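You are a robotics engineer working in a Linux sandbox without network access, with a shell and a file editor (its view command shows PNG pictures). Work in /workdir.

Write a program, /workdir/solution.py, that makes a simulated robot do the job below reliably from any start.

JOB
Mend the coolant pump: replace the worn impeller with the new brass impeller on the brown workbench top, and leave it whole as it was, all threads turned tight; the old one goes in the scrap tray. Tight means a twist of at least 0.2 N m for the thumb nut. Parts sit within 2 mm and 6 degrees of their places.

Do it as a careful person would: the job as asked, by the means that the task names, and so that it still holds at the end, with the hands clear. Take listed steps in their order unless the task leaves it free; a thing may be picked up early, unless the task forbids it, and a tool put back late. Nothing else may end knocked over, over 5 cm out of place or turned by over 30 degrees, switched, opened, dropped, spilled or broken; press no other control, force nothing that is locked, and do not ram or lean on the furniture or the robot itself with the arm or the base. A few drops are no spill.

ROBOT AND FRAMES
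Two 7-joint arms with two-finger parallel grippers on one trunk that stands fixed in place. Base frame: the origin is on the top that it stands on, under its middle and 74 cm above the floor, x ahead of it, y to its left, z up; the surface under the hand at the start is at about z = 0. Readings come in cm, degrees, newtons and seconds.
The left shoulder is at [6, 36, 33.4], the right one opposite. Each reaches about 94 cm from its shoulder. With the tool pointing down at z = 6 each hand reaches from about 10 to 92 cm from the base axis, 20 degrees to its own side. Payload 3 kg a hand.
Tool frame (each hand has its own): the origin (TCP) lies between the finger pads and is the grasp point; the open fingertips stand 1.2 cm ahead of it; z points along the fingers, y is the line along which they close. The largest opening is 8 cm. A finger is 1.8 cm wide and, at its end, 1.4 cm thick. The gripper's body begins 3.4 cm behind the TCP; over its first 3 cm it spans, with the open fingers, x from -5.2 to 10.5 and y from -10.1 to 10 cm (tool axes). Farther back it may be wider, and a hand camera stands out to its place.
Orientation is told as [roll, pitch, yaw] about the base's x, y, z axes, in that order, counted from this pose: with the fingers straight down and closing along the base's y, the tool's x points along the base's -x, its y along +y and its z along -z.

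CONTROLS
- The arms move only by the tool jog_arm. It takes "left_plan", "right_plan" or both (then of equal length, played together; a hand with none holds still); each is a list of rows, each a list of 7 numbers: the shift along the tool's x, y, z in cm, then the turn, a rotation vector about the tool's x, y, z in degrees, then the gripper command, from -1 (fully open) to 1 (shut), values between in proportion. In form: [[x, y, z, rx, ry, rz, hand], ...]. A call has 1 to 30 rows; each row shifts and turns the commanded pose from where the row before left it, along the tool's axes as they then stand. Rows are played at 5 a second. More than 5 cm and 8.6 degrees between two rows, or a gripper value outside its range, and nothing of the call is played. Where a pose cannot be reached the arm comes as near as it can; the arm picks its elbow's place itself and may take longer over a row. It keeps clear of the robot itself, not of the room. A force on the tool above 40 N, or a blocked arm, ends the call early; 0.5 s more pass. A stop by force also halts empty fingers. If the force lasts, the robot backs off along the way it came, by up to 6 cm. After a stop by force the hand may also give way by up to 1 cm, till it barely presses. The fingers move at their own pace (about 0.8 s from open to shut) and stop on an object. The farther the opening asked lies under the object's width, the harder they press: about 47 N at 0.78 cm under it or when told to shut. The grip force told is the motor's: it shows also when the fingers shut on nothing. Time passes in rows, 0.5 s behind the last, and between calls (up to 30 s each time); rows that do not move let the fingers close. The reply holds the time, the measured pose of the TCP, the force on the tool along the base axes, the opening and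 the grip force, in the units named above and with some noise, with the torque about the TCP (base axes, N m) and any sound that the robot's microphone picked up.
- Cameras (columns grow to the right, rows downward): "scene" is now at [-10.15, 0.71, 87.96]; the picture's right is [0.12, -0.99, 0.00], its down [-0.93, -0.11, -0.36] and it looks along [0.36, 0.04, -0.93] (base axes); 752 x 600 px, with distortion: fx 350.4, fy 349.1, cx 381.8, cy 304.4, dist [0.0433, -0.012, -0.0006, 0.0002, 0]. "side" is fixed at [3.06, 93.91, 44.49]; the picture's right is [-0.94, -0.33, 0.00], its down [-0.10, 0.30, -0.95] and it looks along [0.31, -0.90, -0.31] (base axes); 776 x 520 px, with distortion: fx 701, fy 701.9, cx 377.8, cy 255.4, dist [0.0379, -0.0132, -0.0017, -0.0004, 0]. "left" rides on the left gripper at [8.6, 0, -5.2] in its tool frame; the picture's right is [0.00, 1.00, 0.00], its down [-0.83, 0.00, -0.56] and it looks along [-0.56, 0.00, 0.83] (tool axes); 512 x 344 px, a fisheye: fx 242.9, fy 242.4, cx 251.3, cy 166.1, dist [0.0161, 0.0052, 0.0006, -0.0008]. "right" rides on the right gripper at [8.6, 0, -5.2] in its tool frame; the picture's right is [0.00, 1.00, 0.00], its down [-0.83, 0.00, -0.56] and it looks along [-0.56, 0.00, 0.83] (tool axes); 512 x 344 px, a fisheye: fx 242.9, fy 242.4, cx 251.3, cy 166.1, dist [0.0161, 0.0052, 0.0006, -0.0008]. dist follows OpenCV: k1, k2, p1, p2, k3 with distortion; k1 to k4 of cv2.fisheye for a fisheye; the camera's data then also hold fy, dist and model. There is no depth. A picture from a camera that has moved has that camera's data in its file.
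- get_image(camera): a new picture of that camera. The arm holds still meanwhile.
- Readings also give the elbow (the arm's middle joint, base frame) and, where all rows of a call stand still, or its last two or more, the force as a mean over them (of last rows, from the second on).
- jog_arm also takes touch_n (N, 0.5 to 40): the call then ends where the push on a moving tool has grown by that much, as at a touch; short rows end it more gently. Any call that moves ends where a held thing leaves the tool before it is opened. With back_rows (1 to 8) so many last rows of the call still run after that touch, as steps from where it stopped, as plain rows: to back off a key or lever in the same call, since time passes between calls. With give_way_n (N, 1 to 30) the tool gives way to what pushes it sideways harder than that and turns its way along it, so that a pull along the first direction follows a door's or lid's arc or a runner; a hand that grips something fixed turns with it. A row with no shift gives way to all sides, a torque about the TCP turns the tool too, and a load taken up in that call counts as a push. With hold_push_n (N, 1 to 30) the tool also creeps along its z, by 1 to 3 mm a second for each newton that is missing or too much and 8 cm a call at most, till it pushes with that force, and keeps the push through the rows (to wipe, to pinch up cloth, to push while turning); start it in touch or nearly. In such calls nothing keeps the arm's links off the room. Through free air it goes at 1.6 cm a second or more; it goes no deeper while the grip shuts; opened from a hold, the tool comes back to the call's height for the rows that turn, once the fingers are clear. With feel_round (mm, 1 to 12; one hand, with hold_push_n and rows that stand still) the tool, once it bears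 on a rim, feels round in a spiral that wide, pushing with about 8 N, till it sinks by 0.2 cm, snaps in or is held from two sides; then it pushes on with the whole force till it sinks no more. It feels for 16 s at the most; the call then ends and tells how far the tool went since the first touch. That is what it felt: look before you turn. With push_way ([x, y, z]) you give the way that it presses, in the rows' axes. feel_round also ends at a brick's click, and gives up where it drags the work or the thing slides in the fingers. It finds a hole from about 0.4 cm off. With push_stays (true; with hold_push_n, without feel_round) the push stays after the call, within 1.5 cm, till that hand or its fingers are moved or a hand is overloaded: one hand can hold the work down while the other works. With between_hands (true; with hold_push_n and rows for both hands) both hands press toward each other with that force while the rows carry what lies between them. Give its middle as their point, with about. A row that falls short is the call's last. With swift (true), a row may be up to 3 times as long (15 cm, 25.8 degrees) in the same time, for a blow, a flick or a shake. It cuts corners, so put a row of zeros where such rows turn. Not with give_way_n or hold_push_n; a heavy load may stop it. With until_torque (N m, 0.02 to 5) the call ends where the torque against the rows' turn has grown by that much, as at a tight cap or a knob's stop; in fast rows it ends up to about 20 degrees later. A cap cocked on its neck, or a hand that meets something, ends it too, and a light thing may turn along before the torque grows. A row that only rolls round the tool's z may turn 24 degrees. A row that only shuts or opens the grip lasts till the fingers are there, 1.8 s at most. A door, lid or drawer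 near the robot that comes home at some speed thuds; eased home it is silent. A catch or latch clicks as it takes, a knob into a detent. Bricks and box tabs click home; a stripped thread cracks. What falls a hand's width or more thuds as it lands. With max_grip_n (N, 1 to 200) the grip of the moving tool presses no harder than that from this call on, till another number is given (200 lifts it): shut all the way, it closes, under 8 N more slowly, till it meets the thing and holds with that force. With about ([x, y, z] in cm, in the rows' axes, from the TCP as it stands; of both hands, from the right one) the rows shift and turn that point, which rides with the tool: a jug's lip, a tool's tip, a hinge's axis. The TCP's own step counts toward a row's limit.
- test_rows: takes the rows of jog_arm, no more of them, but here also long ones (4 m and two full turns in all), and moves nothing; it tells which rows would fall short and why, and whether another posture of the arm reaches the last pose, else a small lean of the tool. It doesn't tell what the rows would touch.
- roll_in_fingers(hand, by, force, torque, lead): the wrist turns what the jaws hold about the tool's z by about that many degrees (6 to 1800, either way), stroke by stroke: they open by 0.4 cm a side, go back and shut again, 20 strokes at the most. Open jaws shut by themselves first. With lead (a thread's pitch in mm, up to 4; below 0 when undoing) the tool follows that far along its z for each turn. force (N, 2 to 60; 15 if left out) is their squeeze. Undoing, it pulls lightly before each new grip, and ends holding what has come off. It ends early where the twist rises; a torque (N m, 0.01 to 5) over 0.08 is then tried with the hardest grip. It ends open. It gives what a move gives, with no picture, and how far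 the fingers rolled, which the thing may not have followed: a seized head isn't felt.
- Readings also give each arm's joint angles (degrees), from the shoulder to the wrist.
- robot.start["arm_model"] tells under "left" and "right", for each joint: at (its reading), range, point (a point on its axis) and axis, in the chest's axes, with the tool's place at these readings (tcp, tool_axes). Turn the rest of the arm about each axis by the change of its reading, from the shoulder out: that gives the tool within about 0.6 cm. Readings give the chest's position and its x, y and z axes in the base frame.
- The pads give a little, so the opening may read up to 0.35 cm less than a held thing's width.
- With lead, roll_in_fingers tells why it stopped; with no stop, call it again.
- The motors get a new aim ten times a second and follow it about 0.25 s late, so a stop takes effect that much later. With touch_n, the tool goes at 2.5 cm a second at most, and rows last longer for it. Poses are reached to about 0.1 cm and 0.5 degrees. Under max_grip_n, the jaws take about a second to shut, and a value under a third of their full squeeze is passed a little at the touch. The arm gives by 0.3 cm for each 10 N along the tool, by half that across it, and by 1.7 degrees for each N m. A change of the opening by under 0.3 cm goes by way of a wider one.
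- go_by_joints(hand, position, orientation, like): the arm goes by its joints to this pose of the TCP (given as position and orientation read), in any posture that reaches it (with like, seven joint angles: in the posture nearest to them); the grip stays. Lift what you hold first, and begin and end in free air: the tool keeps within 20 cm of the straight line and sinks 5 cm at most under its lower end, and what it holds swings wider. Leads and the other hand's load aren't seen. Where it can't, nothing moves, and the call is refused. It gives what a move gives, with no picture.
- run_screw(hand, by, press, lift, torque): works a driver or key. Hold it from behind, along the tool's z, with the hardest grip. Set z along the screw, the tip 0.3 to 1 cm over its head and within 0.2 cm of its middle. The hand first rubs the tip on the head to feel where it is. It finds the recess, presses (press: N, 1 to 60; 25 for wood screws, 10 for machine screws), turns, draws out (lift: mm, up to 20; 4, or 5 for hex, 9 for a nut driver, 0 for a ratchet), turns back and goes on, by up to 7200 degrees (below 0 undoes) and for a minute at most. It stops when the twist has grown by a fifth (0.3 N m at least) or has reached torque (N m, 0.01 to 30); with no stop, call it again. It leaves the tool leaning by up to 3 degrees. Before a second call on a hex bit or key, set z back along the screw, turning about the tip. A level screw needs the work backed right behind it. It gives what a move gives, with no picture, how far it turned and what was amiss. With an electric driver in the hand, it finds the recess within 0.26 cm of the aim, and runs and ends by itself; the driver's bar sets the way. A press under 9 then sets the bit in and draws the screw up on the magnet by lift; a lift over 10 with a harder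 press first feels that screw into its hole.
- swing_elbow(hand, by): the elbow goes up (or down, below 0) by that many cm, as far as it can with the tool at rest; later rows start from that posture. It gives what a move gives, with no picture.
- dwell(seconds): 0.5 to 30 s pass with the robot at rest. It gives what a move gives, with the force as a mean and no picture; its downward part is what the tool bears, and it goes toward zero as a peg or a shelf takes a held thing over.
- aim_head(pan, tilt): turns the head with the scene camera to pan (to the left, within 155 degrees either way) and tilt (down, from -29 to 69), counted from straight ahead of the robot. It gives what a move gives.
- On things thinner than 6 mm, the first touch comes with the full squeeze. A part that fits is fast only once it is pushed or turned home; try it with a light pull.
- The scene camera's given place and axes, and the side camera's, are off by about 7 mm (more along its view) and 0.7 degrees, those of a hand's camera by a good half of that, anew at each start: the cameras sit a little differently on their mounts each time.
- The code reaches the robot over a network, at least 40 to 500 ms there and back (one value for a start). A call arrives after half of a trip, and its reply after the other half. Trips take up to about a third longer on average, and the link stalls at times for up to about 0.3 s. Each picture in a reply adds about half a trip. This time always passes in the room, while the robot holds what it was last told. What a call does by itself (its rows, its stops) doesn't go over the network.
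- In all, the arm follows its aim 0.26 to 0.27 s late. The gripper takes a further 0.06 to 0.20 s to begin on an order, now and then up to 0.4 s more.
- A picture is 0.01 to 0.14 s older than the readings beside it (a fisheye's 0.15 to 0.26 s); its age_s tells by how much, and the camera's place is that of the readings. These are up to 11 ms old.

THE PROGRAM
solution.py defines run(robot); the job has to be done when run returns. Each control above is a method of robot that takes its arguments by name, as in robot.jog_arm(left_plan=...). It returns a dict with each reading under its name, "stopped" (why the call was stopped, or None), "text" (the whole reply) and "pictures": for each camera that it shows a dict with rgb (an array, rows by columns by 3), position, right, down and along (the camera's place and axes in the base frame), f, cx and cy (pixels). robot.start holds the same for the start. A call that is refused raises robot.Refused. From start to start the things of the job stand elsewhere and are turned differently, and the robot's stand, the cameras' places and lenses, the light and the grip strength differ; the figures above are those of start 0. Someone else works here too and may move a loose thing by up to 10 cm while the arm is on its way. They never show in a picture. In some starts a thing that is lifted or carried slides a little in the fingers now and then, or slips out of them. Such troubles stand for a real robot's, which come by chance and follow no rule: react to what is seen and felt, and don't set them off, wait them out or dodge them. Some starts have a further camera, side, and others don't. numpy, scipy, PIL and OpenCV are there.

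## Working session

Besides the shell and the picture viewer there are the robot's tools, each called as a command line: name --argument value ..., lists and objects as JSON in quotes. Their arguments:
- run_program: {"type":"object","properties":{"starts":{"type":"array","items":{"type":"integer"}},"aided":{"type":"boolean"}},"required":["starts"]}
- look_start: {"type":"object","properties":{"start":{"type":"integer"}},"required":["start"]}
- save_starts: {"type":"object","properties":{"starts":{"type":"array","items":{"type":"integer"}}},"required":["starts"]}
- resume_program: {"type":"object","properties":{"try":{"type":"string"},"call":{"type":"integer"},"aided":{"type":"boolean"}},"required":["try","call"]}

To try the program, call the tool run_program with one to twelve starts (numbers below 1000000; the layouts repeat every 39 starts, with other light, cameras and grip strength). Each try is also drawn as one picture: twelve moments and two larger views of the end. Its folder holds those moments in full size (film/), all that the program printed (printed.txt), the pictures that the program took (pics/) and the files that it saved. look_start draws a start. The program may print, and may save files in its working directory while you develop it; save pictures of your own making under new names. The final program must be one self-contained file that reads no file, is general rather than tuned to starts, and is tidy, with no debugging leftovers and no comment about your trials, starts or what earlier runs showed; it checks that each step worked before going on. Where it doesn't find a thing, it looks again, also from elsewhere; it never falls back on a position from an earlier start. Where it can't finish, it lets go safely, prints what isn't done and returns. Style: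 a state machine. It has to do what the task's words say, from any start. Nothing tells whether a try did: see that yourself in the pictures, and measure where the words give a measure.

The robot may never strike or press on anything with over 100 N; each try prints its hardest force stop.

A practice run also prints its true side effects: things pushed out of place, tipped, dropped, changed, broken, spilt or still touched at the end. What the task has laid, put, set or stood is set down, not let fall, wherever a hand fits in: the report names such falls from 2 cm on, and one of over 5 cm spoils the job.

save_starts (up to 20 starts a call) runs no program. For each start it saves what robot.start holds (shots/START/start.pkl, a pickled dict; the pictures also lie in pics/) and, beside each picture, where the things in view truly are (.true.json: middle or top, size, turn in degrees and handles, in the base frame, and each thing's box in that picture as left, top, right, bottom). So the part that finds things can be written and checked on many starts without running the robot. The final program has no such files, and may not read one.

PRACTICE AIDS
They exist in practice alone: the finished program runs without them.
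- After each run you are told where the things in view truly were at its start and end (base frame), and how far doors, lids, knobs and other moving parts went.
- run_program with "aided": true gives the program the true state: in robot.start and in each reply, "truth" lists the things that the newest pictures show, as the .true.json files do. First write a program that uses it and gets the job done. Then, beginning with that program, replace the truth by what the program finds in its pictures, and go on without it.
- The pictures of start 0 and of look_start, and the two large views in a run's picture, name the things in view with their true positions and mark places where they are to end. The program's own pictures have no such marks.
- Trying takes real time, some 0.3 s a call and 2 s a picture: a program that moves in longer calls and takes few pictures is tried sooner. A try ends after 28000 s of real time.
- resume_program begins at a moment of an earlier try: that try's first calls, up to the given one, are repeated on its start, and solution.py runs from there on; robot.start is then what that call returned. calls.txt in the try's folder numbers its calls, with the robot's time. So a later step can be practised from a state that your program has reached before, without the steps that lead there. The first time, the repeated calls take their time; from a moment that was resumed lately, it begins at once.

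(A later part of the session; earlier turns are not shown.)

```bash
cd /workdir; cat src/c_arm.py
```

```text
from b_bench import *
#---


# Moving

def tool_axes(pose):
    """The tool's axes for a pose (x, y, z, yaw, lean, roll)."""
    return Rotation.from_euler('xyz', pose[:2:-1], degrees=True).as_matrix() @ np.diag([-1.0, 1.0, -1.0])


def upright(xy, z, yaw, lean=0.0):
    return np.r_[xy, z, yaw, lean, 0.0]


def into_tool(pose, lie):
    """A lie (a part's middle, its axis and the line through its lugs) in the tool's axes."""
    return (lie - np.outer([1, 0, 0], pose[:3])) @ tool_axes(pose)


def out_of_tool(pose, hold):
    return hold @ tool_axes(pose).T + np.outer([1, 0, 0], pose[:3])


class Arm:
    """One arm. Its moves swing about its base, and are counted from the pose that it reads."""

    def __init__(self, robot, side):
        self.robot, self.side = robot, side
        self.sign = 1 if side == 'right' else -1
        self.base = np.array([6.0, -36.0 * self.sign])
        self.reply = robot.start
        self.mount = np.zeros(6)
        self.squint = np.zeros(2)       # how far ahead and aside of its true place the camera sees a part under the hand
        self.hub = self.pose[:2]        # a place where the hand has room to turn
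        self.grip, self.holding = -1.0, False
        self.home = upright(self.pose[:2], HIGH, self.pose[3])
        self.ready = self.base + 36 * heading(20 * self.sign)
        self.rest = self.ready          # where it waits while the other arm works

    def reading(self, name):
        return self.reply[f'{self.side}_{name}']

    @property
    def pose(self):
        position = np.array(self.reading('position'))
        roll, lean, yaw = self.reading('orientation')
        wound = self.azimuth(position[:2]) - self.sign * self.reading('joint angles')[6]
        return np.r_[position, wound + wrap(yaw - wound), lean, roll]

    @property
    def level_axes(self):
        return heading(self.pose[3] + np.array([0, 90]))

    def azimuth(self, xy):
        return bearing(xy - self.base)

    def spans(self, xy, farthest=EASY_REACH):
        return (length(xy - self.base) > REACH[0]) & (length(xy - self.base) < farthest)

    def winds_to(self, xy, yaw):
        """Whether the wrist has that yaw at that place."""
        return abs(self.sign * (self.azimuth(xy) - yaw) + 45) <= 150

    def suits(self, xy, yaw, lean):
        return self.winds_to(xy, yaw) & self.spans(xy + 0.36 * lean * heading(yaw), REACH[1])

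    def strain(self, xy, yaw, lean):
        """How awkward a pose is: it is easier to lean the wrist towards the base than away from it."""
        outward = lean * heading(yaw - self.azimuth(xy))[..., 0]
        wound = abs(yaw - self.easy_yaw(xy))
        return 0.004 * abs(lean) + 0.012 * np.maximum(outward, 0) + 0.001 * wound + 0.01 * np.maximum(wound - 120, 0)

    def easy_yaw(self, xy):
        return self.azimuth(xy) + 30 * self.sign

    def look(self):
        self.jog([self.row()])      # the picture is older than the readings, so the hand comes to rest first
        return View(self.robot.get_image(camera=self.side)['pictures'][self.side], self.mount)

    def row(self, rise=0.0, turn=0.0):
        return [0.0, 0.0, -float(rise), 0.0, 0.0, -float(turn), self.grip]

    def rows(self, start, goals, pace):
        """Rows from start through the goals, with at most pace cm to a row; fast legs are eased."""
        poses = [start]
        for goal in goals:
            begin, end = (np.r_[length(pose[:2] - self.base), self.azimuth(pose[:2]), pose[2:]] for pose in (poses[-1], goal))
            change = end - begin
            way = length([change[0], np.radians(change[1]) * max(begin[0], end[0]), change[2]])
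            if goal is not goals[-1] and way < 0.4 and length(change[3:]) < 1:
                continue
            count = max(1, int(np.ceil(max(way / pace, length(change[3:]) / max(2 * pace, 6)))))
            steps = np.ones(count)
            if 1 < pace < 5 and count > 1:
                steps = np.r_[0.5, steps, 0.5, 0.2]
            for radius, azimuth, *rest in begin + np.outer(np.cumsum(steps) / steps.sum(), change):
                poses.append(np.r_[self.base + radius * heading(azimuth), rest])
        rows = []
        for before, after in zip(poses, poses[1:]):
            back = tool_axes(before).T
            turn = Rotation.from_matrix(back @ tool_axes(after)).as_rotvec(degrees=True)
            rows.append(np.r_[back @ (after[:3] - before[:3]), turn, self.grip].tolist())
        return rows

    def note(self, reply, may_stop=False):
        """Take in the reply to a move; True if the move was stopped, where it may be."""
        self.reply, reason = reply, reply['stopped'] or ''
        if self.holding and ('left the tool' in reason or self.reading('finger_gap') < 0.6):
            self.holding = False
            raise Lost('the part has left the fingers')
        if reason and not may_stop:
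            raise Trouble(reason)
        return bool(reason)

    def jog(self, rows, **options):
        """Play rows. True if the touch or the torque that was asked for ended them."""
        may_stop = 'touch_n' in options or 'until_torque' in options
        return any(self.note(self.robot.jog_arm(**{f'{self.side}_plan': rows[first:first + 30]}, **options), may_stop)
                   for first in range(0, len(rows), 30))

    def move(self, *goals):
        """Go through the goals; where that falls short, come back out."""
        start = self.pose
        self.jog(self.rows(start, goals, 4))
        miss = self.pose - goals[-1]
        if length(miss[:3]) > 1.0 or length(miss[3:]) > 4:
            self.jog(self.rows(self.pose, [goals[0] if len(goals) > 1 else start], 4))
            raise Trouble(f'the {self.side} hand does not get to {goals[-1][:4].round()}')

    def first_short(self, rows):
        """The number of rows that can be played before one falls short."""
        short = self.robot.test_rows(**{f'{self.side}_plan': rows}).get(f'{self.side} hand would fall short')
        return int(re.search(r'\d+', short).group()) - 1 if short else len(rows)

    def route(self, goal):
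        """The way over the things on the bench to above a goal that is in reach, or None. It may turn at the hub."""
        level = np.clip(max(self.pose[2], goal[2]), CARRY, LOOKOUT)
        up, across, over = (np.r_[pose[:2], max(pose[2], z), pose[3:]] for pose, z in
                            ((self.pose, level), (goal, level), (goal, CARRY)))
        for detour in ([], [upright(self.hub, max(up[2], across[2]), pose[3]) for pose in (up, across)]):
            way = [up, *detour, across, over]
            rows = self.rows(self.pose, way + [goal], 20)[:30]
            if self.first_short(rows) == len(rows):
                return way
        return None

    def reach_first(self, goals):
        """Go to above the first of some goals that is in reach, and return it; None if there is none."""
        self.unwind()
        for goal in goals:
            way = self.route(goal)
            if way:
                self.move(*way)
                return goal
        return None

    def travel(self, *goals):
        goal = self.reach_first(goals)
        if goal is None:
            raise Trouble(f'the {self.side} hand does not reach {goals[0][:4].round()}')
        return goal

    def obstacle(self, xy):
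        """The way from a place to the robot's post or the other arm, whichever is nearer."""
        return min((-xy, self.base * [1, -1] - xy), key=length)

    def safe_yaw(self, xy):
        """A yaw that keeps the hand's camera away from the rest of the robot."""
        easy, obstacle = self.easy_yaw(xy), self.obstacle(xy)
        return easy if length(obstacle) > 24 else easy + np.clip(wrap(bearing(obstacle) - easy), -120, 120)

    def look_from(self, xy, z, yaw):
        """A view from over a place, or from as near to it as the hand gets."""
        xy = self.base + np.clip(length(xy - self.base), *REACH) * heading(self.azimuth(xy))
        away = -heading(bearing(self.obstacle(xy)))
        self.travel(*(upright(xy + back * away, z, turn) for turn in (yaw, self.safe_yaw(xy)) for back in range(0, 16, 3)))
        return self.look()

    def yaw_range(self, z):
        """The yaws through which the hand can turn at a height under its present place."""
        *xy, height, yaw, _, _ = self.pose
        ends = []
        for step in (-12, 12):
            turns = [self.row(turn=step) for k in range(1, 30) if self.winds_to(np.array(xy), yaw + k * step)]
            free = self.first_short([self.row(rise=z - height)] + turns) - 1
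            ends.append(yaw + step * (free if free == len(turns) else free - 0.5))
        if ends[1] - ends[0] < 40:
            raise Trouble('the hand has no room to turn')
        return ends

    def settle(self, goal):
        """Correct the pose by small steps until it reads right."""
        for _ in range(3):
            miss = goal - self.pose
            if length(miss[:2]) < 0.08 and abs(miss[2]) < 0.15 and length(miss[3:]) < 0.7:
                break
            self.jog(self.rows(self.pose, [self.pose + 0.7 * miss], 1))

    def lower(self, goal, pace):
        """Go down to a goal; True if something is touched on the way."""
        return self.jog(self.rows(self.pose, [goal], pace), touch_n=4)

    def approach(self, goal, clearance):
        """From above a goal, come to rest exactly that far over it."""
        over = goal + [0, 0, clearance, 0, 0, 0]
        if self.pose[2] > over[2] + 0.3 and self.lower(over, 0.5):
            raise Trouble('something is in the way')
        self.settle(over)

    def rise(self, by, **options):
        self.jog(self.rows(self.pose, [self.pose + [0, 0, by, 0, 0, 0]], 0.6), **options)

    def press(self, count, turn=0.0):
        """Push down lightly for some rows, giving way to the sides, and turn if the part lets it."""
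        limit = {'until_torque': 0.08} if turn else {}
        self.jog([self.row(turn=turn / count)] * count, hold_push_n=7, give_way_n=1.5, **limit)

    def turns(self, degrees, step=23.0, rise=0.0):
        """Rows that turn the hand about its axis."""
        count = max(1, int(np.ceil(abs(degrees) / step)))
        return [self.row(rise / count, degrees / count)] * count

    @staticmethod
    def grip_for(width):
        return float(np.clip(1 - width / 4, -1, 1))

    def open(self, width):
        if self.grip != self.grip_for(width):
            self.grip, self.holding = self.grip_for(width), False
            self.jog([self.row()])

    def close(self, width, force=FIRM, before=(), tolerance=0.3):
        """After some rows, shut the fingers on something that wide."""
        self.grip, self.holding = 1.0, False
        self.jog([*before, self.row()], max_grip_n=force)
        gap = self.reading('finger_gap')
        if abs(gap - width) > tolerance:
            self.open(max(gap, width) + 1.4)
            raise Trouble(f'the fingers shut to {gap} cm instead of {width:.2f} cm')
        self.holding = True

    def withdraw(self):
        """Go up over the hub, unless the hand is high already."""
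        if self.pose[2] < HIGH - 1:
            self.travel(upright(self.hub, HIGH, self.easy_yaw(self.hub)))

    def swing_to(self, xy):
        """Go to a far place, high over everything."""
        self.withdraw()
        self.move(upright(xy, HIGH, self.easy_yaw(xy)))

    def swing_round(self, xy):
        self.withdraw()
        self.reset_at(xy)

    def unwind(self):
        """Give the arm its usual posture again if the elbow has swung far out or the upper arm has twisted round."""
        aside = (self.reading('elbow')[:2] - self.base) @ heading(self.azimuth(self.pose[:2]) + 90)
        if self.pose[2] < HIGH - 1 and (abs(aside) > 22 or abs(self.reading('joint angles')[2]) > 95):
            self.jog(self.rows(self.pose, [np.r_[self.pose[:2], HIGH, self.pose[3:]]], 3))
            self.reset_at(self.hub)

    def reset_at(self, xy):
        """From high up, go to above a place by the joints, in the arm's usual posture."""
        start, end = self.azimuth(self.pose[:2]), self.azimuth(xy)
        for azimuth in np.linspace(start, end, int(abs(end - start) / 60) + 2)[1:].tolist():
            position = at_height(self.base + length(xy - self.base) * heading(azimuth), HIGH + 3)
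            self.go_by_joints(position, [0, 0, azimuth], [self.sign * azimuth, 0, 0, 105, 0, 75, 0])

    def hold_out(self, position):
        """Point the fingers level at the other arm, whose fingers then lie crosswise to them."""
        yaw, wrist = (0, 3) if self.side == 'right' else (180, 93)
        self.go_by_joints(position, [90, 45, yaw], [22, -14, 3, 144, 107, 71, wrist])

    def go_by_joints(self, position, orientation, like):
        self.note(self.robot.go_by_joints(hand=self.side, position=list(map(float, position)), orientation=orientation, like=like))
```

```bash
cd /workdir; sed -n 1,430p src/d_job.py
```

```text
from c_arm import *
#---


# The job

class Place(Enum):
    PUMP = auto()
    HAND = auto()
    BENCH = auto()
    TRAY = auto()
    LOST = auto()


class State(Enum):
    SURVEY = auto()         # find the pump, and choose the arm that works on it
    MEASURE = auto()        # measure the pump with the hand's camera
    MAP = auto()            # find the new impeller, the tray and free room
    CHOOSE = auto()         # decide on the next step from where the parts are
    UNSCREW = auto()
    INSPECT = auto()        # tell whether an uncovered impeller is the worn one
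    LIFT_OFF = auto()
    PARK = auto()
    SCRAP = auto()
    PICK = auto()
    FIT = auto()
    RUN_DOWN = auto()
    TIGHTEN = auto()
    SEARCH = auto()         # look for a part that has fallen or isn't where it was
    RETRIEVE = auto()       # take it up as it lies
    HAND_OVER = auto()      # turn it over by giving it to the other hand
    STAND_UP = auto()       # set it down as upright as can be
    FINISH = auto()
    GIVE_UP = auto()
    DONE = auto()


@dataclass(eq=False)
class Part:
    kind: Kind
    seat: np.ndarray = None     # the TCP's pose while it is held in its place on the pump
    place: Place = Place.PUMP
    xy: np.ndarray = None       # where it was last seen or put
    yaw: float = 0.0            # the yaw that grips it there as it has to be held
    spot: tuple = None          # where it is to be parked
    lie: np.ndarray = None      # once it was lost: its middle, its axis and the line through its lugs
    hold: np.ndarray = None     # the same in the axes of the hand that holds it
    sag: float = 0.0            # by how much it last touched down too early
    inspected: bool = False
    regrip: bool = False        # it has to be set down and taken anew before it is fitted
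    misses: int = 0             # tries to pick it up since it was last held
    yaws: list = None           # of a nut: the range in which the hand can turn it
    turns: float = 0.0          # of a nut: how far it stands above tight

    @property
    def site(self):
        """Where it stands, the height of its foot, and its yaw."""
        on_pump = self.place is Place.PUMP
        return (self.seat[:2], self.seat[2] - self.kind.grip, self.seat[3]) if on_pump else (self.xy, 0.0, self.yaw)

    def under(self, pose):
        """How it lies if it is gripped as usual in an upright pose."""
        return np.array([pose[:3] - [0, 0, self.kind.perch], [0, 0, 1], at_height(heading(pose[3]), 0)])

    def resting(self, xy, floor, yaw, lean=0.0):
        """The pose in which it rests on a floor at xy while it is held."""
        middle, axis, _ = out_of_tool(upright((0, 0), 0, yaw, lean), self.hold)
        return upright(xy - middle[:2], floor + self.kind.depth(axis[2]) - middle[2], yaw, lean)

    def passes(self, hold):
        """Whether it is upside down in a hold, with room for the other hand's fingers."""
        return hold[1, 2] > 0.94 and (self.kind is not COVER or abs(hold[2, 0]) < 0.8)


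def detour(rise):
    """How much remains to be done for a part that is set down with its axis rising by that share."""
    tilt = np.degrees(np.arccos(np.clip(rise, -1, 1)))
    return np.minimum(tilt / 40, 1.8 + (180 - tilt) / 60)


class Job:
    def __init__(self, robot):
        self.robot = robot
        self.arm, self.other = Arm(robot, 'left'), Arm(robot, 'right')
        self.worker = self.helper = self.scrapper = None
        self.pump = self.pump_yaw = self.port = self.bench = self.tray = None
        self.stack, self.nuts = [], []
        self.part = self.worn = self.new = None
        self.refused = []
        self.tight = False
        self.troubles, self.visits = [], Counter()

    def run(self):
        state = State.SURVEY
        while state is not State.DONE:
            state = self.step(state)

    def step(self, state):
        """Do one state and tell the next. A state that keeps failing or coming back ends the job."""
        key = state, self.part
        self.visits[key] += state is not State.CHOOSE
        if state is not State.GIVE_UP and (self.visits[key] > 12 or self.troubles.count(key) > 4 or len(self.troubles) > 25):
            return State.GIVE_UP
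        try:
            return getattr(self, state.name.lower())()
        except (Trouble, self.robot.Refused) as trouble:
            print(f'{state.name.lower()}: {trouble}')
            self.troubles.append(key)
            if isinstance(trouble, Lost) and self.held:
                self.part.place, self.part.xy = Place.LOST, (self.part.xy + self.arm.pose[:2]) / 2
            if state is State.GIVE_UP:
                return State.DONE
            return State.CHOOSE if self.bench else state

    @property
    def parts(self):
        return list(dict.fromkeys(part for part in self.stack + self.nuts + [self.worn, self.new] if part))

    @property
    def held(self):
        return self.part is not None and self.part.place is Place.HAND

    def standing(self):
        """The parts whose places are known, but for the one that is being worked on."""
        return [part for part in self.parts if part.place is Place.PUMP or part.place is Place.TRAY] + self.lying()

    def lying(self):
        """The parts on the bench, but for the one that is being worked on."""
        return [part for part in self.parts if part.place is Place.BENCH and part is not self.part and part.xy is not None]

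    def scene(self, pan):
        """A picture of the head's camera; once the pump is measured, its plate corrects the camera's place."""
        self.robot.aim_head(pan=pan, tilt=65)
        view = View(self.robot.get_image(camera='scene')['pictures']['scene'])
        if self.stack:
            grid = Grid(self.pump, 17, 0.25)
            outer, plate, inner = (1.0 * in_box(grid.offsets(13), self.pump_yaw, PLATE, extra) for extra in (1, 0, -1))
            edge = grid.match(view.shows('bench', grid.xy, 0.4), outer - 2 * plate + inner)
            view.origin[:2] -= grid.best(edge * grid.within(self.pump, 4))[0] - self.pump
        return view

    def tries(self, state):
        return self.troubles.count((state, self.part))

    def use(self, arm):
        """Let an arm take over from the other."""
        if arm is not self.arm:
            self.arm.swing_round(self.arm.rest)
            self.arm, self.other = arm, self.arm
            arm.swing_round(arm.hub)

    # Getting to know the bench

    def survey(self):
        tries = self.tries(State.SURVEY)
        for arm in (self.arm, self.other):
            arm.move(arm.home + [0, 0, 3 * tries, 0, 0, 0])
        self.pump = spot_pump(self.scene((0, -30, 30)[tries % 3]), Grid((30, 0), 60, 0.5))
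        if self.pump is None:
            raise Trouble('the pump is not to be seen')
        self.other, self.arm = sorted((self.arm, self.other), key=lambda arm: length(self.pump - arm.base))
        arm, other = self.worker, self.helper = self.arm, self.other
        arm.hub = self.pump - 6 * heading(arm.azimuth(self.pump))
        self.scrapper = arm
        other.rest = other.base + 52 * heading(-140 * other.sign)
        other.swing_round(other.rest)
        return State.MEASURE

    def measure(self):
        arm, tries = self.arm, self.tries(State.MEASURE)
        arm.swing_to(arm.hub)
        views = [arm.look_from(self.pump, 27 + tries, arm.easy_yaw(self.pump) + 25 * arm.sign * tries)]
        found = nut_pair(views[0], self.pump)
        if found is None:
            raise Trouble('the thumb nuts are not to be seen')
        xy, yaw = found[0], arm.easy_yaw(found[0]) + wrap(found[1] - arm.easy_yaw(found[0]), 180)
        for turn, ahead, aside in ((-50, 0, 5), (0, 2, -6), (70, -2, 5)):
            turn, aside = yaw + arm.sign * turn, arm.sign * aside
            views.append(arm.look_from(xy + ahead * heading(turn) + aside * heading(turn + 90), 17 + tries, turn))
        self.pump, self.pump_yaw, mount, agreement = adjust(views, xy, yaw)
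        if agreement < 0.5:
            raise Trouble('the views of the pump do not agree')
        arm.mount = mount
        sides = self.pump + PORT * heading(self.pump_yaw + np.array([-90, 90]))
        self.port = max(sides, key=lambda side: sum(view.shows('brass', Grid(side, 1, 0.1).xy, 1.3).sum() for view in views))
        askew = self.pump_yaw + 35 * arm.sign       # lets the hand's body pass between the studs
        self.stack = [Part(kind, upright(self.pump, foot + kind.grip, self.pump_yaw if kind is COVER else askew), xy=self.pump)
                      for kind, foot in STACK]
        studs = self.pump + STUD * heading(self.pump_yaw + np.array([0, 180]))
        self.nuts = [Part(NUT, upright(xy, NUT_SEAT + NUT.grip, askew), xy=xy) for xy in studs]
        self.new = Part(IMPELLER, place=Place.BENCH)
        return State.MAP

    def overview(self, tries=0):
        """Take the hand out of the head's view, and look at the bench; each try looks from elsewhere."""
        arm = self.arm
        pan, way = ((0, 1.0), (-20, 0.5), (20, 0.0))[tries % 3]
        xy = arm.hub + way * (arm.home[:2] - arm.hub)
        arm.swing_to(xy)
        view = self.scene(float(bearing(self.pump)) / 2 + pan)
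        arm.swing_to(arm.hub)
        return view

    def draw_map(self, view):
        loose = [(part.kind, part.xy) for part in self.parts if part.place is Place.BENCH]
        self.bench = Bench(view, self.pump, self.pump_yaw, self.tray, loose)
        xy = self.free_places(shared=True)
        room = self.bench.grid.gap(self.bench.tall, [(0, 0, 0)], xy)
        self.helper.hub = xy[np.argmax(np.minimum(room, 14) + 0.3 * np.minimum(length(xy - self.helper.base), 42))]
        for part in self.parts:
            part.spot = None

    def open_way(self, xy):
        """Whether the hand gets from the pump to a place without rising over something."""
        return self.bench.grid.gap(self.bench.unknown, [(0, 0, 4)], np.linspace(self.pump + 0 * xy, xy, 15)).min(0) > 0

    def free_places(self, shared):
        """Places round the pump that are easy to get to, for the worker or for both arms."""
        xy = Grid(self.pump.round(), 40, 1.5).xy.reshape(-1, 2)
        xy = xy[self.worker.spans(xy) & (xy[:, 0] > 9) & self.open_way(xy)]
        return xy[self.helper.spans(xy) & (length(xy - self.worker.rest) > 22)] if shared else xy

    def find_tray(self):
        """Look round from over the hub for the scrap tray."""
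        arm = self.arm
        for turn in (-30, 45, -120, 120):
            view = arm.look_from(arm.hub, LOOKOUT, arm.easy_yaw(arm.hub) + turn * arm.sign)
            tray = spot_tray(view, Grid(self.pump, 50, 0.4))
            if tray:
                return tray
        raise Trouble('the scrap tray is not to be seen')

    def map(self):
        view = self.overview(self.tries(State.MAP))
        self.tray = self.find_tray()
        grid = Grid(self.pump, 55, 0.5)
        allowed = grid.within(self.pump, 42) & ~in_box(grid.xy - self.pump, self.pump_yaw, PLATE)
        for xy in spot_parts(view, grid, IMPELLER, allowed):
            if self.look_for(self.new, xy, LOOKOUT, 6):
                self.draw_map(view)
                return State.CHOOSE
        raise Trouble('the new impeller is not to be seen')

    def look_for(self, part, near, z, reach, yaw=None):
        """Look from above near for a part on the bench, and note its place and turn."""
        arm = self.arm
        view = arm.look_from(near, z, arm.safe_yaw(near) if yaw is None else yaw)
        taken = [other.xy for other in self.lying()]
        xy = locate(view, part.kind, near, reach, taken=taken)
        if xy is None or in_box(xy - self.pump, self.pump_yaw, PLATE):
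            return False
        if part.kind is COVER:
            xy, yaw = lug_line(view, xy, 0.0)
            part.yaw += wrap(yaw - part.yaw, 180)
        elif part.kind is IMPELLER:
            yaw = bore_yaw(view, xy, 0.0) + self.stack[0].seat[3] - self.pump_yaw
            part.yaw += wrap(yaw - part.yaw, 60)
        part.xy = xy - arm.squint @ arm.level_axes
        return True

    # Deciding

    def choose(self):
        if self.part and self.part.place is Place.LOST:
            return State.SEARCH
        if self.tight and self.worn.place is Place.TRAY:
            return State.FINISH
        if not self.held:
            self.use(self.picker)
        if self.worn is None:
            at_hand = [part for place in (Place.PUMP, Place.HAND) for part in self.stack + self.nuts if part.place is place]
            return self.bring(at_hand[-1], State.PARK)
        waits = self.worn.place is Place.BENCH and self.picker is not self.scrapper
        if self.worn.place is not Place.TRAY and not waits:
            return self.bring(self.worn, State.SCRAP if self.arm is self.scrapper else State.PARK)
        for self.part in self.stack + self.nuts:
            if self.part.place is not Place.PUMP:
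                return self.bring(self.part, State.FIT)
            if self.part.turns > 1:
                return State.RUN_DOWN
        self.part = None
        return State.TIGHTEN

    @property
    def picker(self):
        """The arm that takes up the next part. One that only brings the worn impeller to the tray comes last."""
        return self.scrapper if self.tight else self.worker

    def bring(self, part, goal):
        """The next state on a part's way to the state that puts it away."""
        self.part = part
        if part.place is Place.BENCH:
            return State.PICK
        if part.place is Place.HAND and part.regrip and goal is not State.SCRAP:
            return State.HAND_OVER if part.passes(part.hold) else State.STAND_UP
        if part.place is Place.HAND:
            return goal
        if part.kind is IMPELLER and not part.inspected:
            return State.INSPECT
        return State.UNSCREW if part.kind is NUT else State.LIFT_OFF

    # Taking apart

    def take(self, lie):
        """Note that the hand holds the part; the fingers have drawn it to their middle."""
        part = self.part
        part.place, part.hold, part.misses = Place.HAND, into_tool(self.arm.pose, lie), 0
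        part.hold[0, 1] = 0.0

    def surround(self, goal, opening, top):
        """From above a goal, bring the open fingers round a part that reaches up to top."""
        arm = self.arm
        arm.open(opening)
        arm.approach(goal, top + 1.6 - goal[2])
        if arm.lower(goal, 0.3) and arm.pose[2] > goal[2] + 0.25:
            raise Trouble(f'the fingers do not get round the {self.part.kind.name}')
        if arm.pose[2] < goal[2] - 0.08:
            arm.rise(goal[2] - arm.pose[2])

    def grasp(self, goal):
        """Grip an upright part as usual, with the TCP at goal."""
        kind = self.part.kind
        self.arm.travel(goal)
        self.surround(goal, kind.opening, goal[2] - kind.grip + kind.height)
        self.arm.close(kind.width)
        self.take(self.part.under(goal))
        self.part.regrip = False

    def come_to(self, nut):
        """Bring the open fingers round a nut on its stud."""
        arm, xy = self.arm, nut.seat[:2]
        yaws = [np.clip(arm.pose[3], *nut.yaws)] if nut.yaws else arm.safe_yaw(xy) + np.array([0, -30, 30, -60, 60])
        goal = arm.travel(*(upright(xy, nut.seat[2] + PITCH * nut.turns, yaw) for yaw in yaws))
        nut.yaws = nut.yaws or arm.yaw_range(goal[2])
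        arm.open(NUT_PLAY)
        arm.approach(goal, 1.5)
        if arm.lower(goal, 0.3):
            raise Trouble('the fingers do not get round the thumb nut')

    def stroke(self, nut, degrees, force, step=23.0, torque=None):
        """Take a new hold of a nut and turn it, below 0 to do it up. Whether it withstood the torque, and the turn."""
        arm = self.arm
        back = nut.yaws[0 if degrees > 0 else 1] - arm.pose[3]
        rise = nut.seat[2] + PITCH * nut.turns - arm.pose[2]
        arm.grip = arm.grip_for(NUT_PLAY)
        arm.close(NUT.width, force, before=[arm.row()] + arm.turns(back, rise=rise))
        start = arm.pose[3]
        degrees = np.clip(degrees, nut.yaws[0] - start, nut.yaws[1] - start)
        stopped = arm.jog(arm.turns(degrees, step, PITCH * degrees / 360), **({'until_torque': torque} if torque else {}))
        nut.turns = max(0.0, nut.turns + (arm.pose[3] - start) / 360)
        return stopped, abs(arm.pose[3] - start)

    def unscrew(self):
        arm, nut = self.arm, self.part
        self.come_to(nut)
        while nut.turns < 10:
            self.stroke(nut, 360, 25)
            if nut.turns > 5.8:
                arm.jog([arm.row(rise=0.35)] + [arm.row()] * 3)
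                if arm.reading('mean force')[2] > -3.5:
                    self.take(nut.under(arm.pose))
                    nut.turns = 0.0
                    arm.jog([arm.row()], max_grip_n=FIRM)
                    arm.rise(1.2)
                    return State.CHOOSE
                arm.jog([arm.row(rise=-0.35)])
        nut.turns = 5.0
        raise Trouble('the thumb nut does not come off')

    def inspect(self):
        part, arm = self.part, self.arm
        view = arm.look_from(self.pump + 4 * heading(part.seat[3]), CARRY, part.seat[3])
        foot = part.seat[2] - IMPELLER.grip
        disc = self.pump + np.linspace(1.1, 2.2, 12)[:, None, None] * heading(np.arange(0, 360, 5))
        part.inspected = True
        if view.shows('brass', disc, foot + 0.5).mean() < 0.45:
            part.kind, self.worn = WORN, part
            self.new.seat, self.new.inspected = part.seat, True
            self.stack[self.stack.index(part)] = self.new
        elif part is self.stack[0]:
            part.inspected = False
            raise Trouble('neither impeller looks worn')
        return State.CHOOSE

    def lift_off(self):
        self.grasp(self.part.seat)
        self.arm.rise(max(2.0, (STUD_TOP if self.part.kind is COVER else SHAFT_TOP) + 2.2 - self.part.seat[2]))
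        return State.CHOOSE

    def open_to(self, xy, yaws, arm=None):
        """Whether the hand may try a place with these yaws."""
        allowed = (arm or self.arm).winds_to(xy, yaws)
        for place, yaw in self.refused:
            allowed &= (length(xy - place) > 3) | (abs(wrap(yaws - yaw)) > 25)
        return allowed

    def plan_spots(self):
        """Find a spot for the held part that leaves room for all that may follow."""
        arm = self.arm
        waiting = [part for part in self.stack + self.nuts if part.place is Place.PUMP and self.worn is None]
        parts = sorted(set(waiting + [self.part]), key=lambda part: (-part.kind.height, self.parts.index(part)))
        xy = Grid(self.pump.round(), 36, 1.0).xy.reshape(-1, 2)
        xy = xy[arm.spans(xy) & (xy[:, 0] > 9) & (length(xy - self.pump) < 30)]
        yaws = self.pump_yaw + np.arange(-180, 181, 15)
        allowed = self.open_to(xy[:, None], yaws)
        shared = allowed & self.helper.spans(xy)[:, None]
        lowest = self.worn or self.stack[0]
        lying = [(part.kind, part.xy, self.grip_yaws(part)[0][0]) for part in self.lying()]
        for parts in (parts, [self.part]):
            wishes = [(part.kind, shared if part is lowest else allowed) for part in parts]
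            spots = self.bench.arrange(wishes, xy, yaws, lying)
            if spots:
                for part, spot in zip(parts, spots):
                    part.spot = spot
                return
        raise Trouble('there is no room on the bench')

    def set_down(self, goal, give=0.8):
        """Lower the held part to goal, or by give further if it doesn't rest yet, and let go.

        One that touches down early in two places has slid down in the fingers.
        """
        arm, part = self.arm, self.part
        early = arm.pose[2] - goal[2] if arm.lower(goal + [0, 0, 1.0, 0, 0, 0], 0.5) else 0.0
        if early and not (early < 2.5 and abs(early - part.sag) < 0.5):
            part.sag = early
            self.refused.append((goal[:2], goal[3]))
            raise Trouble(f'the {part.kind.name} does not come to rest where it should')
        if not early:
            arm.lower(goal - [0, 0, give, 0, 0, 0], 0.2)
```

```bash
cd /workdir; sed -n 430,860p src/d_job.py
```

```text
            arm.lower(goal - [0, 0, give, 0, 0, 0], 0.2)
        part.xy, part.yaw = out_of_tool(arm.pose, part.hold)[0, :2], arm.pose[3]
        arm.open(arm.reading('finger_gap') + 1.4)
        part.place = Place.LOST     # until it is seen

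    def park(self):
        arm, part = self.arm, self.part
        if self.troubles[-1:] == [(State.PARK, part)]:
            self.draw_map(self.overview())
        for _ in range(12):
            if part.spot is None:
                self.plan_spots()
            goal = arm.reach_first([part.resting(part.spot[0], 0.0, part.spot[1])])
            if goal is not None:
                break
            self.refused.append(part.spot)
            part.spot = None
        else:
            raise Trouble('no free spot is in reach')
        self.set_down(goal)
        put = part.xy
        if self.look_for(part, put, CARRY, 1.0, part.yaw) and length(part.xy - put) < 0.6:
            part.place = Place.BENCH
            arm.squint += 0.5 * arm.level_axes @ (part.xy - put)
        return State.CHOOSE

    def tray_poses(self):
        """Poses that stand the worn impeller in the tray: first upright ones, then such that lean to reach it."""
        arm, (middle, tray_yaw) = self.arm, self.tray
        distance, sides = length(middle - arm.base), heading(tray_yaw + np.array([0, 90]))
        nearer = (np.clip(distance, REACH[0] + 3, REACH[1] - 3) - distance) * heading(arm.azimuth(middle))
        away = -heading(bearing(arm.obstacle(middle)))
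        play = np.maximum(np.array(TRAY) - 3.0 - arm.reading('finger_gap') / 2, 0)
        places = [middle + np.clip(sides @ shift, -play, play) @ sides for shift in (nearer, nearer / 3 + away)]
        yaws = arm.safe_yaw(middle) + np.array(sorted(range(-330, 331, 30), key=abs))
        return [self.worn.resting(xy, TRAY_FLOOR, yaw, lean)
                for lean in (0, 8, -8, 16, -16, 24) for xy in places for yaw in yaws[self.open_to(xy, yaws)]
                if arm.suits(xy, yaw, lean) and self.bench.grid.gap(self.bench.fixed, HAND, xy + 0.1 * lean * heading(yaw), yaw) > 0.3]

    def scrap(self):
        arm = self.arm
        leave_it = arm is self.worker and self.helper.spans(self.tray[0]) and not arm.spans(self.tray[0])
        goal = None if leave_it else arm.reach_first(self.tray_poses())
        if goal is None:
            if arm is self.helper:
                raise Trouble('neither arm reaches the scrap tray')
            self.scrapper = self.helper
            return State.CHOOSE
        expected = self.tray[0]
        self.tray = spot_tray(arm.look(), Grid(expected, 22, 0.25)) or self.find_tray()
        if length(self.tray[0] - expected) > 1.0 or length(arm.pose[:2] - goal[:2]) > 1.5:
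            raise Trouble('the scrap tray is not where it was')
        self.set_down(goal)
        arm.travel(goal)
        if locate(arm.look(), WORN, self.worn.xy, 2.0, TRAY_FLOOR) is not None:
            self.worn.place = Place.TRAY
        return State.CHOOSE

    # Putting together

    def solid(self, but):
        """Where the bench is taken up by anything but one part."""
        return np.any([self.bench.blocked] + [self.bench.grid.paint(body(part.kind), part.xy, part.yaw)
                                              for part in self.lying() if part is not but], 0)

    def grip_room(self, part, solid, xy, yaws):
        """How much room the hand has to grip a part on the bench as usual."""
        grid = self.bench.grid
        room = np.minimum(grid.gap(self.bench.tall, HAND, xy, yaws), grid.gap(solid, fingers(part.kind), xy, yaws))
        return np.where(self.picker.winds_to(xy, yaws), room, -np.inf)

    def grip_yaws(self, part):
        """The yaws at which a part on the bench can be gripped, the best first, and whether the hand has room there."""
        yaws = part.yaw + part.kind.period * np.arange(-12, 13)
        room = self.grip_room(part, self.solid(part), part.xy, yaws)
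        order = np.argsort(0.001 * abs(yaws - part.yaw) - np.minimum(room, 0.7))
        return yaws[order], room[order] > -0.5

    def pick(self):
        arm, part, expected = self.arm, self.part, self.part.xy
        part.place = Place.LOST     # until it is seen
        part.misses += 1
        yaws, roomy = self.grip_yaws(part)
        yaw = next((yaw for yaw in yaws[roomy][:8] if arm.route(upright(part.xy, part.kind.grip, yaw))), None)
        if yaw is None:
            raise Trouble(f'the {part.kind.name} cannot be gripped as usual')
        if not self.look_for(part, expected, CARRY, 3, yaw):
            raise Trouble(f'the {part.kind.name} is not where it was')
        if arm is self.helper and not arm.squint.any() and length(part.xy - expected) < 1.5:
            arm.squint, part.xy = arm.level_axes @ (part.xy - expected), expected
        turn = wrap(part.yaw - yaw, part.kind.period)
        if length(part.xy - expected) > 1.5 or abs(turn) > 10:
            return State.PICK
        self.grasp(upright(part.xy, part.kind.grip, yaw + turn))
        return State.CHOOSE

    def fit(self):
        arm, part, kind = self.arm, self.part, self.part.kind
        seat = part.seat.copy()
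        if kind is NUT:
            seat[2:4] = THREAD_TOP + NUT.grip, np.clip(arm.pose[3], *part.yaws)
        seat[:3] += part.under(seat)[0] - out_of_tool(seat, part.hold)[0]
        entry = {NUT: STUD_TOP, COVER: STUD_TOP, IMPELLER: SHAFT_TOP}.get(kind, seat[2] - kind.grip + 1.8)
        arm.travel(seat)
        part.regrip = True
        arm.approach(seat, entry + kind.grip + 0.6 - seat[2])
        arm.lower(seat - [0, 0, 0.2, 0, 0, 0], 0.25)
        play = 0.35 if kind is NUT else 0.2
        for turn in (0,) if kind is NUT else (0, 9, -18):
            if turn and arm.pose[2] > seat[2] + play:
                arm.press(12, turn if kind is not COVER else turn / 6)
            if not turn or arm.pose[2] > seat[2] + play:
                arm.press(int(4 + 4 * (arm.pose[2] - seat[2])))
        if abs(arm.pose[2] - seat[2]) > play:
            height = arm.pose[2] - seat[2]
            arm.rise(2.0)
            raise Trouble(f'the {kind.name} stays {height:.1f} cm above its seat')
        if kind is IMPELLER:
            self.centre_on_shaft()
        arm.open(kind.opening - 0.4)
        part.place, part.regrip = Place.PUMP, False
        part.turns = (THREAD_TOP - NUT_SEAT) / PITCH if kind is NUT else 0.0
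        return State.CHOOSE

    def centre_on_shaft(self):
        """Turn the held impeller to the middle of the play that it has on the shaft."""
        arm, ends = self.arm, []
        for turn in (15, -24):
            arm.jog(arm.turns(turn, 1.5), until_torque=0.07)
            ends.append(arm.pose[3])
        arm.jog(arm.turns(np.mean(ends) - arm.pose[3], 2))

    def run_down(self):
        """Screw a nut on until it is within a turn of the cover, so that the cover is drawn down evenly."""
        nut = self.part
        if length(self.arm.pose[:3] - nut.seat[:3]) > 1:
            self.come_to(nut)
        while nut.turns > 1:
            self.stroke(nut, -360 * (nut.turns - 0.9), 10)
        self.arm.open(NUT_PLAY)
        return State.CHOOSE

    def turn_until(self, nut, torque, step, most):
        """Do a nut up until it withstands a torque; how far it turned."""
        self.come_to(nut)
        total = 0.0
        while total < most:
            stopped, turned = self.stroke(nut, -30 * step, FIRM, step, torque)
            total += turned
            if stopped:
                self.arm.open(NUT_PLAY)
                return total
        self.arm.open(NUT_PLAY)
        raise Trouble('the thumb nut does not get tight')

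    def tighten(self):
        arm = self.arm
        for torque, step, most in ((0.08, 5, 1100), (TIGHTEN, 2, 400)):
            for nut in self.nuts:
                self.turn_until(nut, torque, step, most)
        for nut in self.nuts:
            if self.turn_until(nut, PROOF, 2, 200) > 14:
                raise Trouble('a thumb nut still turned')
            arm.rise(1.8)
            arm.open(1.0)
            arm.lower(upright(nut.seat[:2], NUT_SEAT + NUT.height + 0.7, arm.pose[3]), 0.12)
            height = arm.pose[2] - 1.2 - NUT.height - NUT_SEAT
            arm.rise(1.0)
            if abs(height) > 0.2:
                raise Trouble(f'a thumb nut stands {height:.1f} cm too high')
        self.tight = True
        return State.CHOOSE

    # Getting a lost part back

    def lookouts(self):
        """Places from which to look for the lost part, the likeliest first."""
        part, tries = self.part, self.tries(State.SEARCH)
        yield part.xy + 5 * min(tries, 1) * heading(120 * tries)
        self.use(self.worker)
        grid = Grid(self.pump, 55, 0.5)
        allowed = grid.within(self.pump, 45) & ~in_box(grid.xy - self.pump, self.pump_yaw, PLATE)
        yield from spot_parts(self.overview(tries), grid, part.kind, allowed & self.vacant(at_height(grid.xy, 1.0), 2.5))
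        ring = self.pump + 22 * heading(np.arange(0, 360, 90) + 45 * tries)
        yield from sorted(ring, key=lambda xy: length(xy - part.xy))

    @property
    def summit(self):
        """The height at which the next part comes to rest on the pump."""
        feet = [foot for part, (_, foot) in zip(self.stack, STACK) if part.place is not Place.PUMP]
        return min(feet, default=NUT_SEAT)

    def vacant(self, points, apart=1.3):
        """Whether the middle of the lost part can be at these points: on the bench or the pump, and in no other thing.

        The helper's camera is less exact, so it only looks where the worker doesn't get to.
        """
        kind, xy, z = self.part.kind, points[..., :2], points[..., 2]
        distance, ground = length(xy - self.pump), self.bench.grid.read(self.bench.heights, xy)
        lowest = np.select([distance < 2, distance < 3.5], [self.summit, HOUSING_TOP], 0.0) + kind.height / 2 - 0.3
        free = (z > lowest) & (z > ground - 2.5) & ((z < 4.2) | (distance < 8))
        free &= length(points - at_height(self.port, 1.3)) > 2.1
        for part in self.standing():
            place, foot, _ = part.site
            offset = points - at_height(place, foot + part.kind.height / 2)
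            if part.kind.tubes == kind.tubes and (kind is NUT or part.place is not Place.PUMP):
                free &= (length(offset[..., :2]) > kind.radius + 0.8) | (abs(offset[..., 2]) > 3.5)
            if part.place is not Place.PUMP:
                free &= length(offset) > apart
        return free if self.arm is self.worker else free & ~self.worker.spans(xy, REACH[1])

    def views_round(self, xy, z):
        """Views of a place from three sides."""
        self.use(self.worker if length(xy - self.worker.base) < REACH[1] + 10 else self.helper)
        easy = self.arm.easy_yaw(xy)
        yaw = np.clip(self.arm.safe_yaw(xy), easy - 35, easy + 35)
        return [self.arm.look_from(xy, z, yaw + turn) for turn in (-80, 0, 80)]

    def sighting(self, views, near):
        """How much speaks for the lost part near a point, and how it lies there.

        On top of the pump it shows less well, and away from the pump there is little to mistake for it.
        """
        kind, slack = self.part.kind, 0.5 * (self.arm is self.helper)
        views = [view for view in views if view.covers(near[:2], near[2], 0.03)] or views
        by_pump = in_box(near[:2] - self.pump, self.pump_yaw, PLATE, kind.radius)
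        floors = (0, PLATE_TOP, HOUSING_TOP, self.summit, THREAD_TOP) if by_pump else (TRAY_FLOOR * self.in_tray(near[:2]),)
        middle, axis, score = fit_pose(views, kind, near, self.vacant, floors, slack)
        score += 0.25 * (middle[2] > 4) + 0.15 * (kind is NUT and not by_pump) - 0.5 * slack
        return score, np.array([middle, axis, lug_way(views, middle, axis)])

    def sightings(self):
        """Look from one lookout after the other, and check the likeliest sightings from close by."""
        for near in self.lookouts():
            with suppress(Trouble):
                views = self.views_round(near, LOOKOUT)
                found = [self.sighting(views, point) for point in spot_strays(views, self.part.kind, near, self.vacant, 5)]
                for score, lie in sorted(found, key=lambda sighting: -sighting[0])[:3]:
                    if score > FAINT:
                        z = max(CARRY + 1, lie[0, 2] + 9) if self.open_way(lie[0, :2]) else LOOKOUT
                        with suppress(Trouble):
                            score, lie = self.sighting(self.views_round(lie[0, :2], z), lie[0])
                        yield score, lie

    def in_tray(self, xy):
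        return in_box(xy - self.tray[0], self.tray[1], TRAY, -1.5)

    def search(self):
        part, best = self.part, FAINT
        for score, lie in self.sightings():
            if score > best:
                best, part.lie = score, lie
            if best > SURE:
                break
        if best == FAINT:
            raise Trouble(f'the {part.kind.name} is not to be seen')
        middle, axis, lugs = part.lie
        part.xy = middle[:2]
        if part.kind is COVER:
            part.yaw = bearing(lugs)
        if part is self.worn and self.in_tray(part.xy):
            part.place = Place.TRAY
            return State.CHOOSE
        if part.kind is not NUT and part.seat is not None and part.misses < 2 and axis[2] > 0.98:
            if length(middle - part.under(part.seat)[0]) < 0.5:
                part.misses += 1
                return State.LIFT_OFF
        stands = axis[2] > 0.99 and middle[2] < part.kind.height / 2 + 0.3 and self.grip_yaws(part)[1].any()
        if not (stands and part.misses < 3 and self.picker.spans(part.xy, REACH[1]) and self.open_way(part.xy)):
            return State.RETRIEVE
        part.place = Place.BENCH
        for other in self.parts:
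            other.spot = None
        return State.CHOOSE

    def relief(self, margin):
        """The heights of everything but the part that is being worked on."""
        grid = Grid(self.pump, 55, 0.2)
        tray = grid.xy - self.tray[0], self.tray[1], TRAY
        shapes = [(in_box(grid.xy - self.pump, self.pump_yaw, PLATE), PLATE_TOP), (in_box(*tray), TRAY_FLOOR),
                  (in_box(*tray) & ~in_box(*tray, -0.6), TRAY_RIM), (grid.paint(HOUSING, self.pump, self.pump_yaw), HOUSING_TOP),
                  (grid.within(self.port, 1.0), 2.0), (grid.within(self.pump, 0.55), SHAFT_TOP)]
        shapes += [(grid.within(nut.seat[:2], 0.3), STUD_TOP) for nut in self.nuts]
        for part in self.standing():
            xy, foot, yaw = part.site
            shapes += [(grid.paint(body(part.kind), xy, yaw), foot + 1.3)]
            shapes += [(grid.within(xy, outer), foot + top) for _, outer, _, top in part.kind.tubes]
        return Relief(grid, self.bench, shapes, margin)

    def grips(self, arm):
        """The ways for an arm to grip the lost part clear of everything else, the best first: pose, width and opening."""
        part, kind, options = self.part, self.part.kind, []
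        middle, axis, _ = part.lie
        for margin, play, cramp in ((0.7, 2.2, 0.0), (0.3, 1.2, 0.5)):
            relief = self.relief(margin)
            for yaw, lean in product(self.pump_yaw + np.arange(-355, 360, 10), LEANS):
                pose = upright(middle[:2], middle[2], yaw, lean)
                axes, hold = tool_axes(pose), into_tool(pose, part.lie)
                usual = hold[1, 2] < -0.5
                pinch = kind.grip - 0.5 + 0.6 * abs(hold[1, 0]) if usual else np.mean(kind.tubes[0][2:])
                width = kind.width if usual else 2 * kind.radius
                pose[:3] += (pinch - kind.height / 2) * axis - 0.5 * axes[:, 2]
                if not (arm.suits(pose[:2], yaw, lean) and self.open_to(pose[:2], yaw, arm)):
                    continue
                lack = max(0.0, 0.15 - pose[2] - relief.clearance(hand_points(width + play) @ axes.T, pose[:2]))
                if lack < 0.65 and (kind is not COVER or abs(hold[2, 1]) < 0.8):
                    work = 0.9 if part.passes(hold) else detour(heading(LEANS - 90) @ hold[1, ::2]).min()
                    cost = work + cramp + lack + 4 * abs(hold[1, 1]) + arm.strain(pose[:2], yaw, lean)
                    options.append((cost, pose + [0, 0, lack, 0, 0, 0], width, width + play))
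        return [grip for _, *grip in sorted(options, key=lambda option: option[0])[:60]]

    def retrieve(self):
        part, (middle, axis, _) = self.part, self.part.lie
        height = CARRY if self.open_way(part.xy) else LOOKOUT
        for arm in (self.worker, self.helper):
            for goal, width, opening in self.grips(arm):
                self.use(arm)
                if arm.pose[2] < height - 1:
                    arm.rise(height - arm.pose[2])
                if arm.reach_first([goal]) is None:
                    continue
                self.refused.append((goal[:2], goal[3]))    # unless it works
                self.surround(goal, opening, middle[2] + part.kind.depth(-axis[2]))
                arm.close(width, tolerance=0.7)
                self.refused.pop()
                self.take(part.lie)
                part.regrip = True
                arm.rise(height - arm.pose[2], give_way_n=4)
                return State.CHOOSE
        raise Trouble(f'the {part.kind.name} lies where no hand can grip it')

    def hand_over(self):
        giver, taker, part = self.arm, self.other, self.part
        try:
            giver.swing_round(giver.hub)
            giver.hold_out(MEETING)
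            lie, ahead = out_of_tool(giver.pose, part.hold), tool_axes(giver.pose)[:, 2]
            goal = lie[0] + part.kind.perch * ahead
            taker.swing_round(taker.ready)
            taker.hold_out(goal + 12 * ahead)
            taker.open(part.kind.width + 2.2)
            taker.settle(np.r_[goal + 12 * ahead, taker.pose[3:]])
            giver.jog([giver.row()])
            taker.jog([taker.row(rise=-1.5)] * 5)
            if taker.lower(np.r_[goal, taker.pose[3:]], 0.3) and length(taker.pose[:3] - goal) > 0.5:
                raise Trouble(f'the fingers do not get round the {part.kind.name}')
            taker.close(part.kind.width, tolerance=0.5)
            giver.open(2 * part.kind.radius + 1.6)
            self.arm, self.other = taker, giver
            lie[1] = ahead
            self.take(lie)
            part.xy = self.arm.hub
        finally:
            if abs(self.other.pose[5]) > 45:
                self.other.jog([self.other.row(rise=1.0)] * 10)
            self.other.swing_round(self.other.ready)
            self.other.swing_round(self.other.rest)
            self.arm.swing_round(self.arm.hub)
        return State.CHOOSE

    def standing_poses(self):
        """Poses that set the held part down with room round it, the best first, and how far the hand stays clear in each."""
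        arm, part, grid, options = self.arm, self.part, self.bench.grid, []
        relief, points, solid = self.relief(0.5), hand_points(arm.reading('finger_gap') + 1.4), self.solid(part)
        planned = np.any([solid] + [grid.paint(body(other.kind) + fingers(other.kind), *other.spot) for other in self.parts
                                    if other.spot and other.place is Place.PUMP and self.worn is None], 0)
        places = self.free_places(shared=arm is self.helper or self.scrapper is self.helper and part is self.worn)
        remote = 0.01 * length(places - self.pump) - 0.1 * np.minimum(grid.gap(self.bench.tall, [(0, 0, 0)], places), 11)
        remote -= sum(0.2 * np.minimum(grid.gap(mask, [(0, 0, part.kind.radius)], places), 4) for mask in (solid, planned))
        best = np.argsort(remote)[:60]
        for yaw, lean in product(self.pump_yaw + np.arange(-360, 360, 15), LEANS):
            usable = best[arm.suits(places[best], yaw, lean) & self.open_to(places[best], yaw, arm)]
            xy, pose = places[usable], part.resting((0, 0), 0.0, yaw, lean)
            _, axis, lugs = out_of_tool(pose, part.hold)
            clear = relief.clearance(pose[:3] + points @ tool_axes(pose).T, xy) - 0.1
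            room = grid.gap(solid, body(part.kind), xy, bearing(lugs))
            next_grip = self.grip_room(part, solid, xy[:, None], bearing(lugs) + part.kind.period * np.arange(-6, 7)).max(1)
            cost = detour(axis[2]) + remote[usable] + arm.strain(xy, yaw, lean)
            cost -= np.minimum(clear, 0) + 0.5 * np.minimum(room, 2) + 0.6 * np.clip(next_grip, -1, 1.5)
            options += [(cost[k], pose + np.r_[xy[k], max(0, -clear[k]), 0, 0, 0], np.clip(clear[k], 0, 0.8))
                        for k in np.argsort(cost)[:2] if clear[k] > -1.4 and room[k] > 0.2]
        return [option for _, *option in sorted(options, key=lambda option: option[0])[:60]]

    def stand_up(self):
        arm = self.arm
        for goal, give in self.standing_poses():
            if arm.reach_first([goal]) is not None:
                self.set_down(goal, give)
                arm.rise(3.0)
                if goal[4]:
                    arm.swing_round(arm.hub)
                return State.CHOOSE
        raise Trouble('there is no room on the bench')

    # Ending

    def finish(self):
        with suppress(Trouble, self.robot.Refused):
            self.arm.withdraw()
        print('The pump is mended, and the worn impeller lies in the scrap tray.')
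        return State.DONE

    def give_up(self):
        arm = self.arm
        undone = [f'the {name} is not on the pump' for name in dict.fromkeys(
            part.kind.name for part in self.stack + self.nuts if part.place is not Place.PUMP)]
        if self.worn is None or self.worn.place is not Place.TRAY:
            undone.append('the worn impeller is not in the scrap tray')
        if not self.tight:
            undone.append('the thumb nuts are not known to be tight')
        print(f'Not done: {"; ".join(undone)}.')
        if self.held:
            with suppress(Trouble, self.robot.Refused):
                self.stand_up()
        if self.held:
            arm.lower(np.r_[arm.pose[:2], 1.0, arm.pose[3:]], 0.2)
        arm.open(arm.reading('finger_gap') + 1)
        arm.rise(max(0.0, LOOKOUT - arm.pose[2]))
        return State.DONE


def run(robot):
    Job(robot).run()
```

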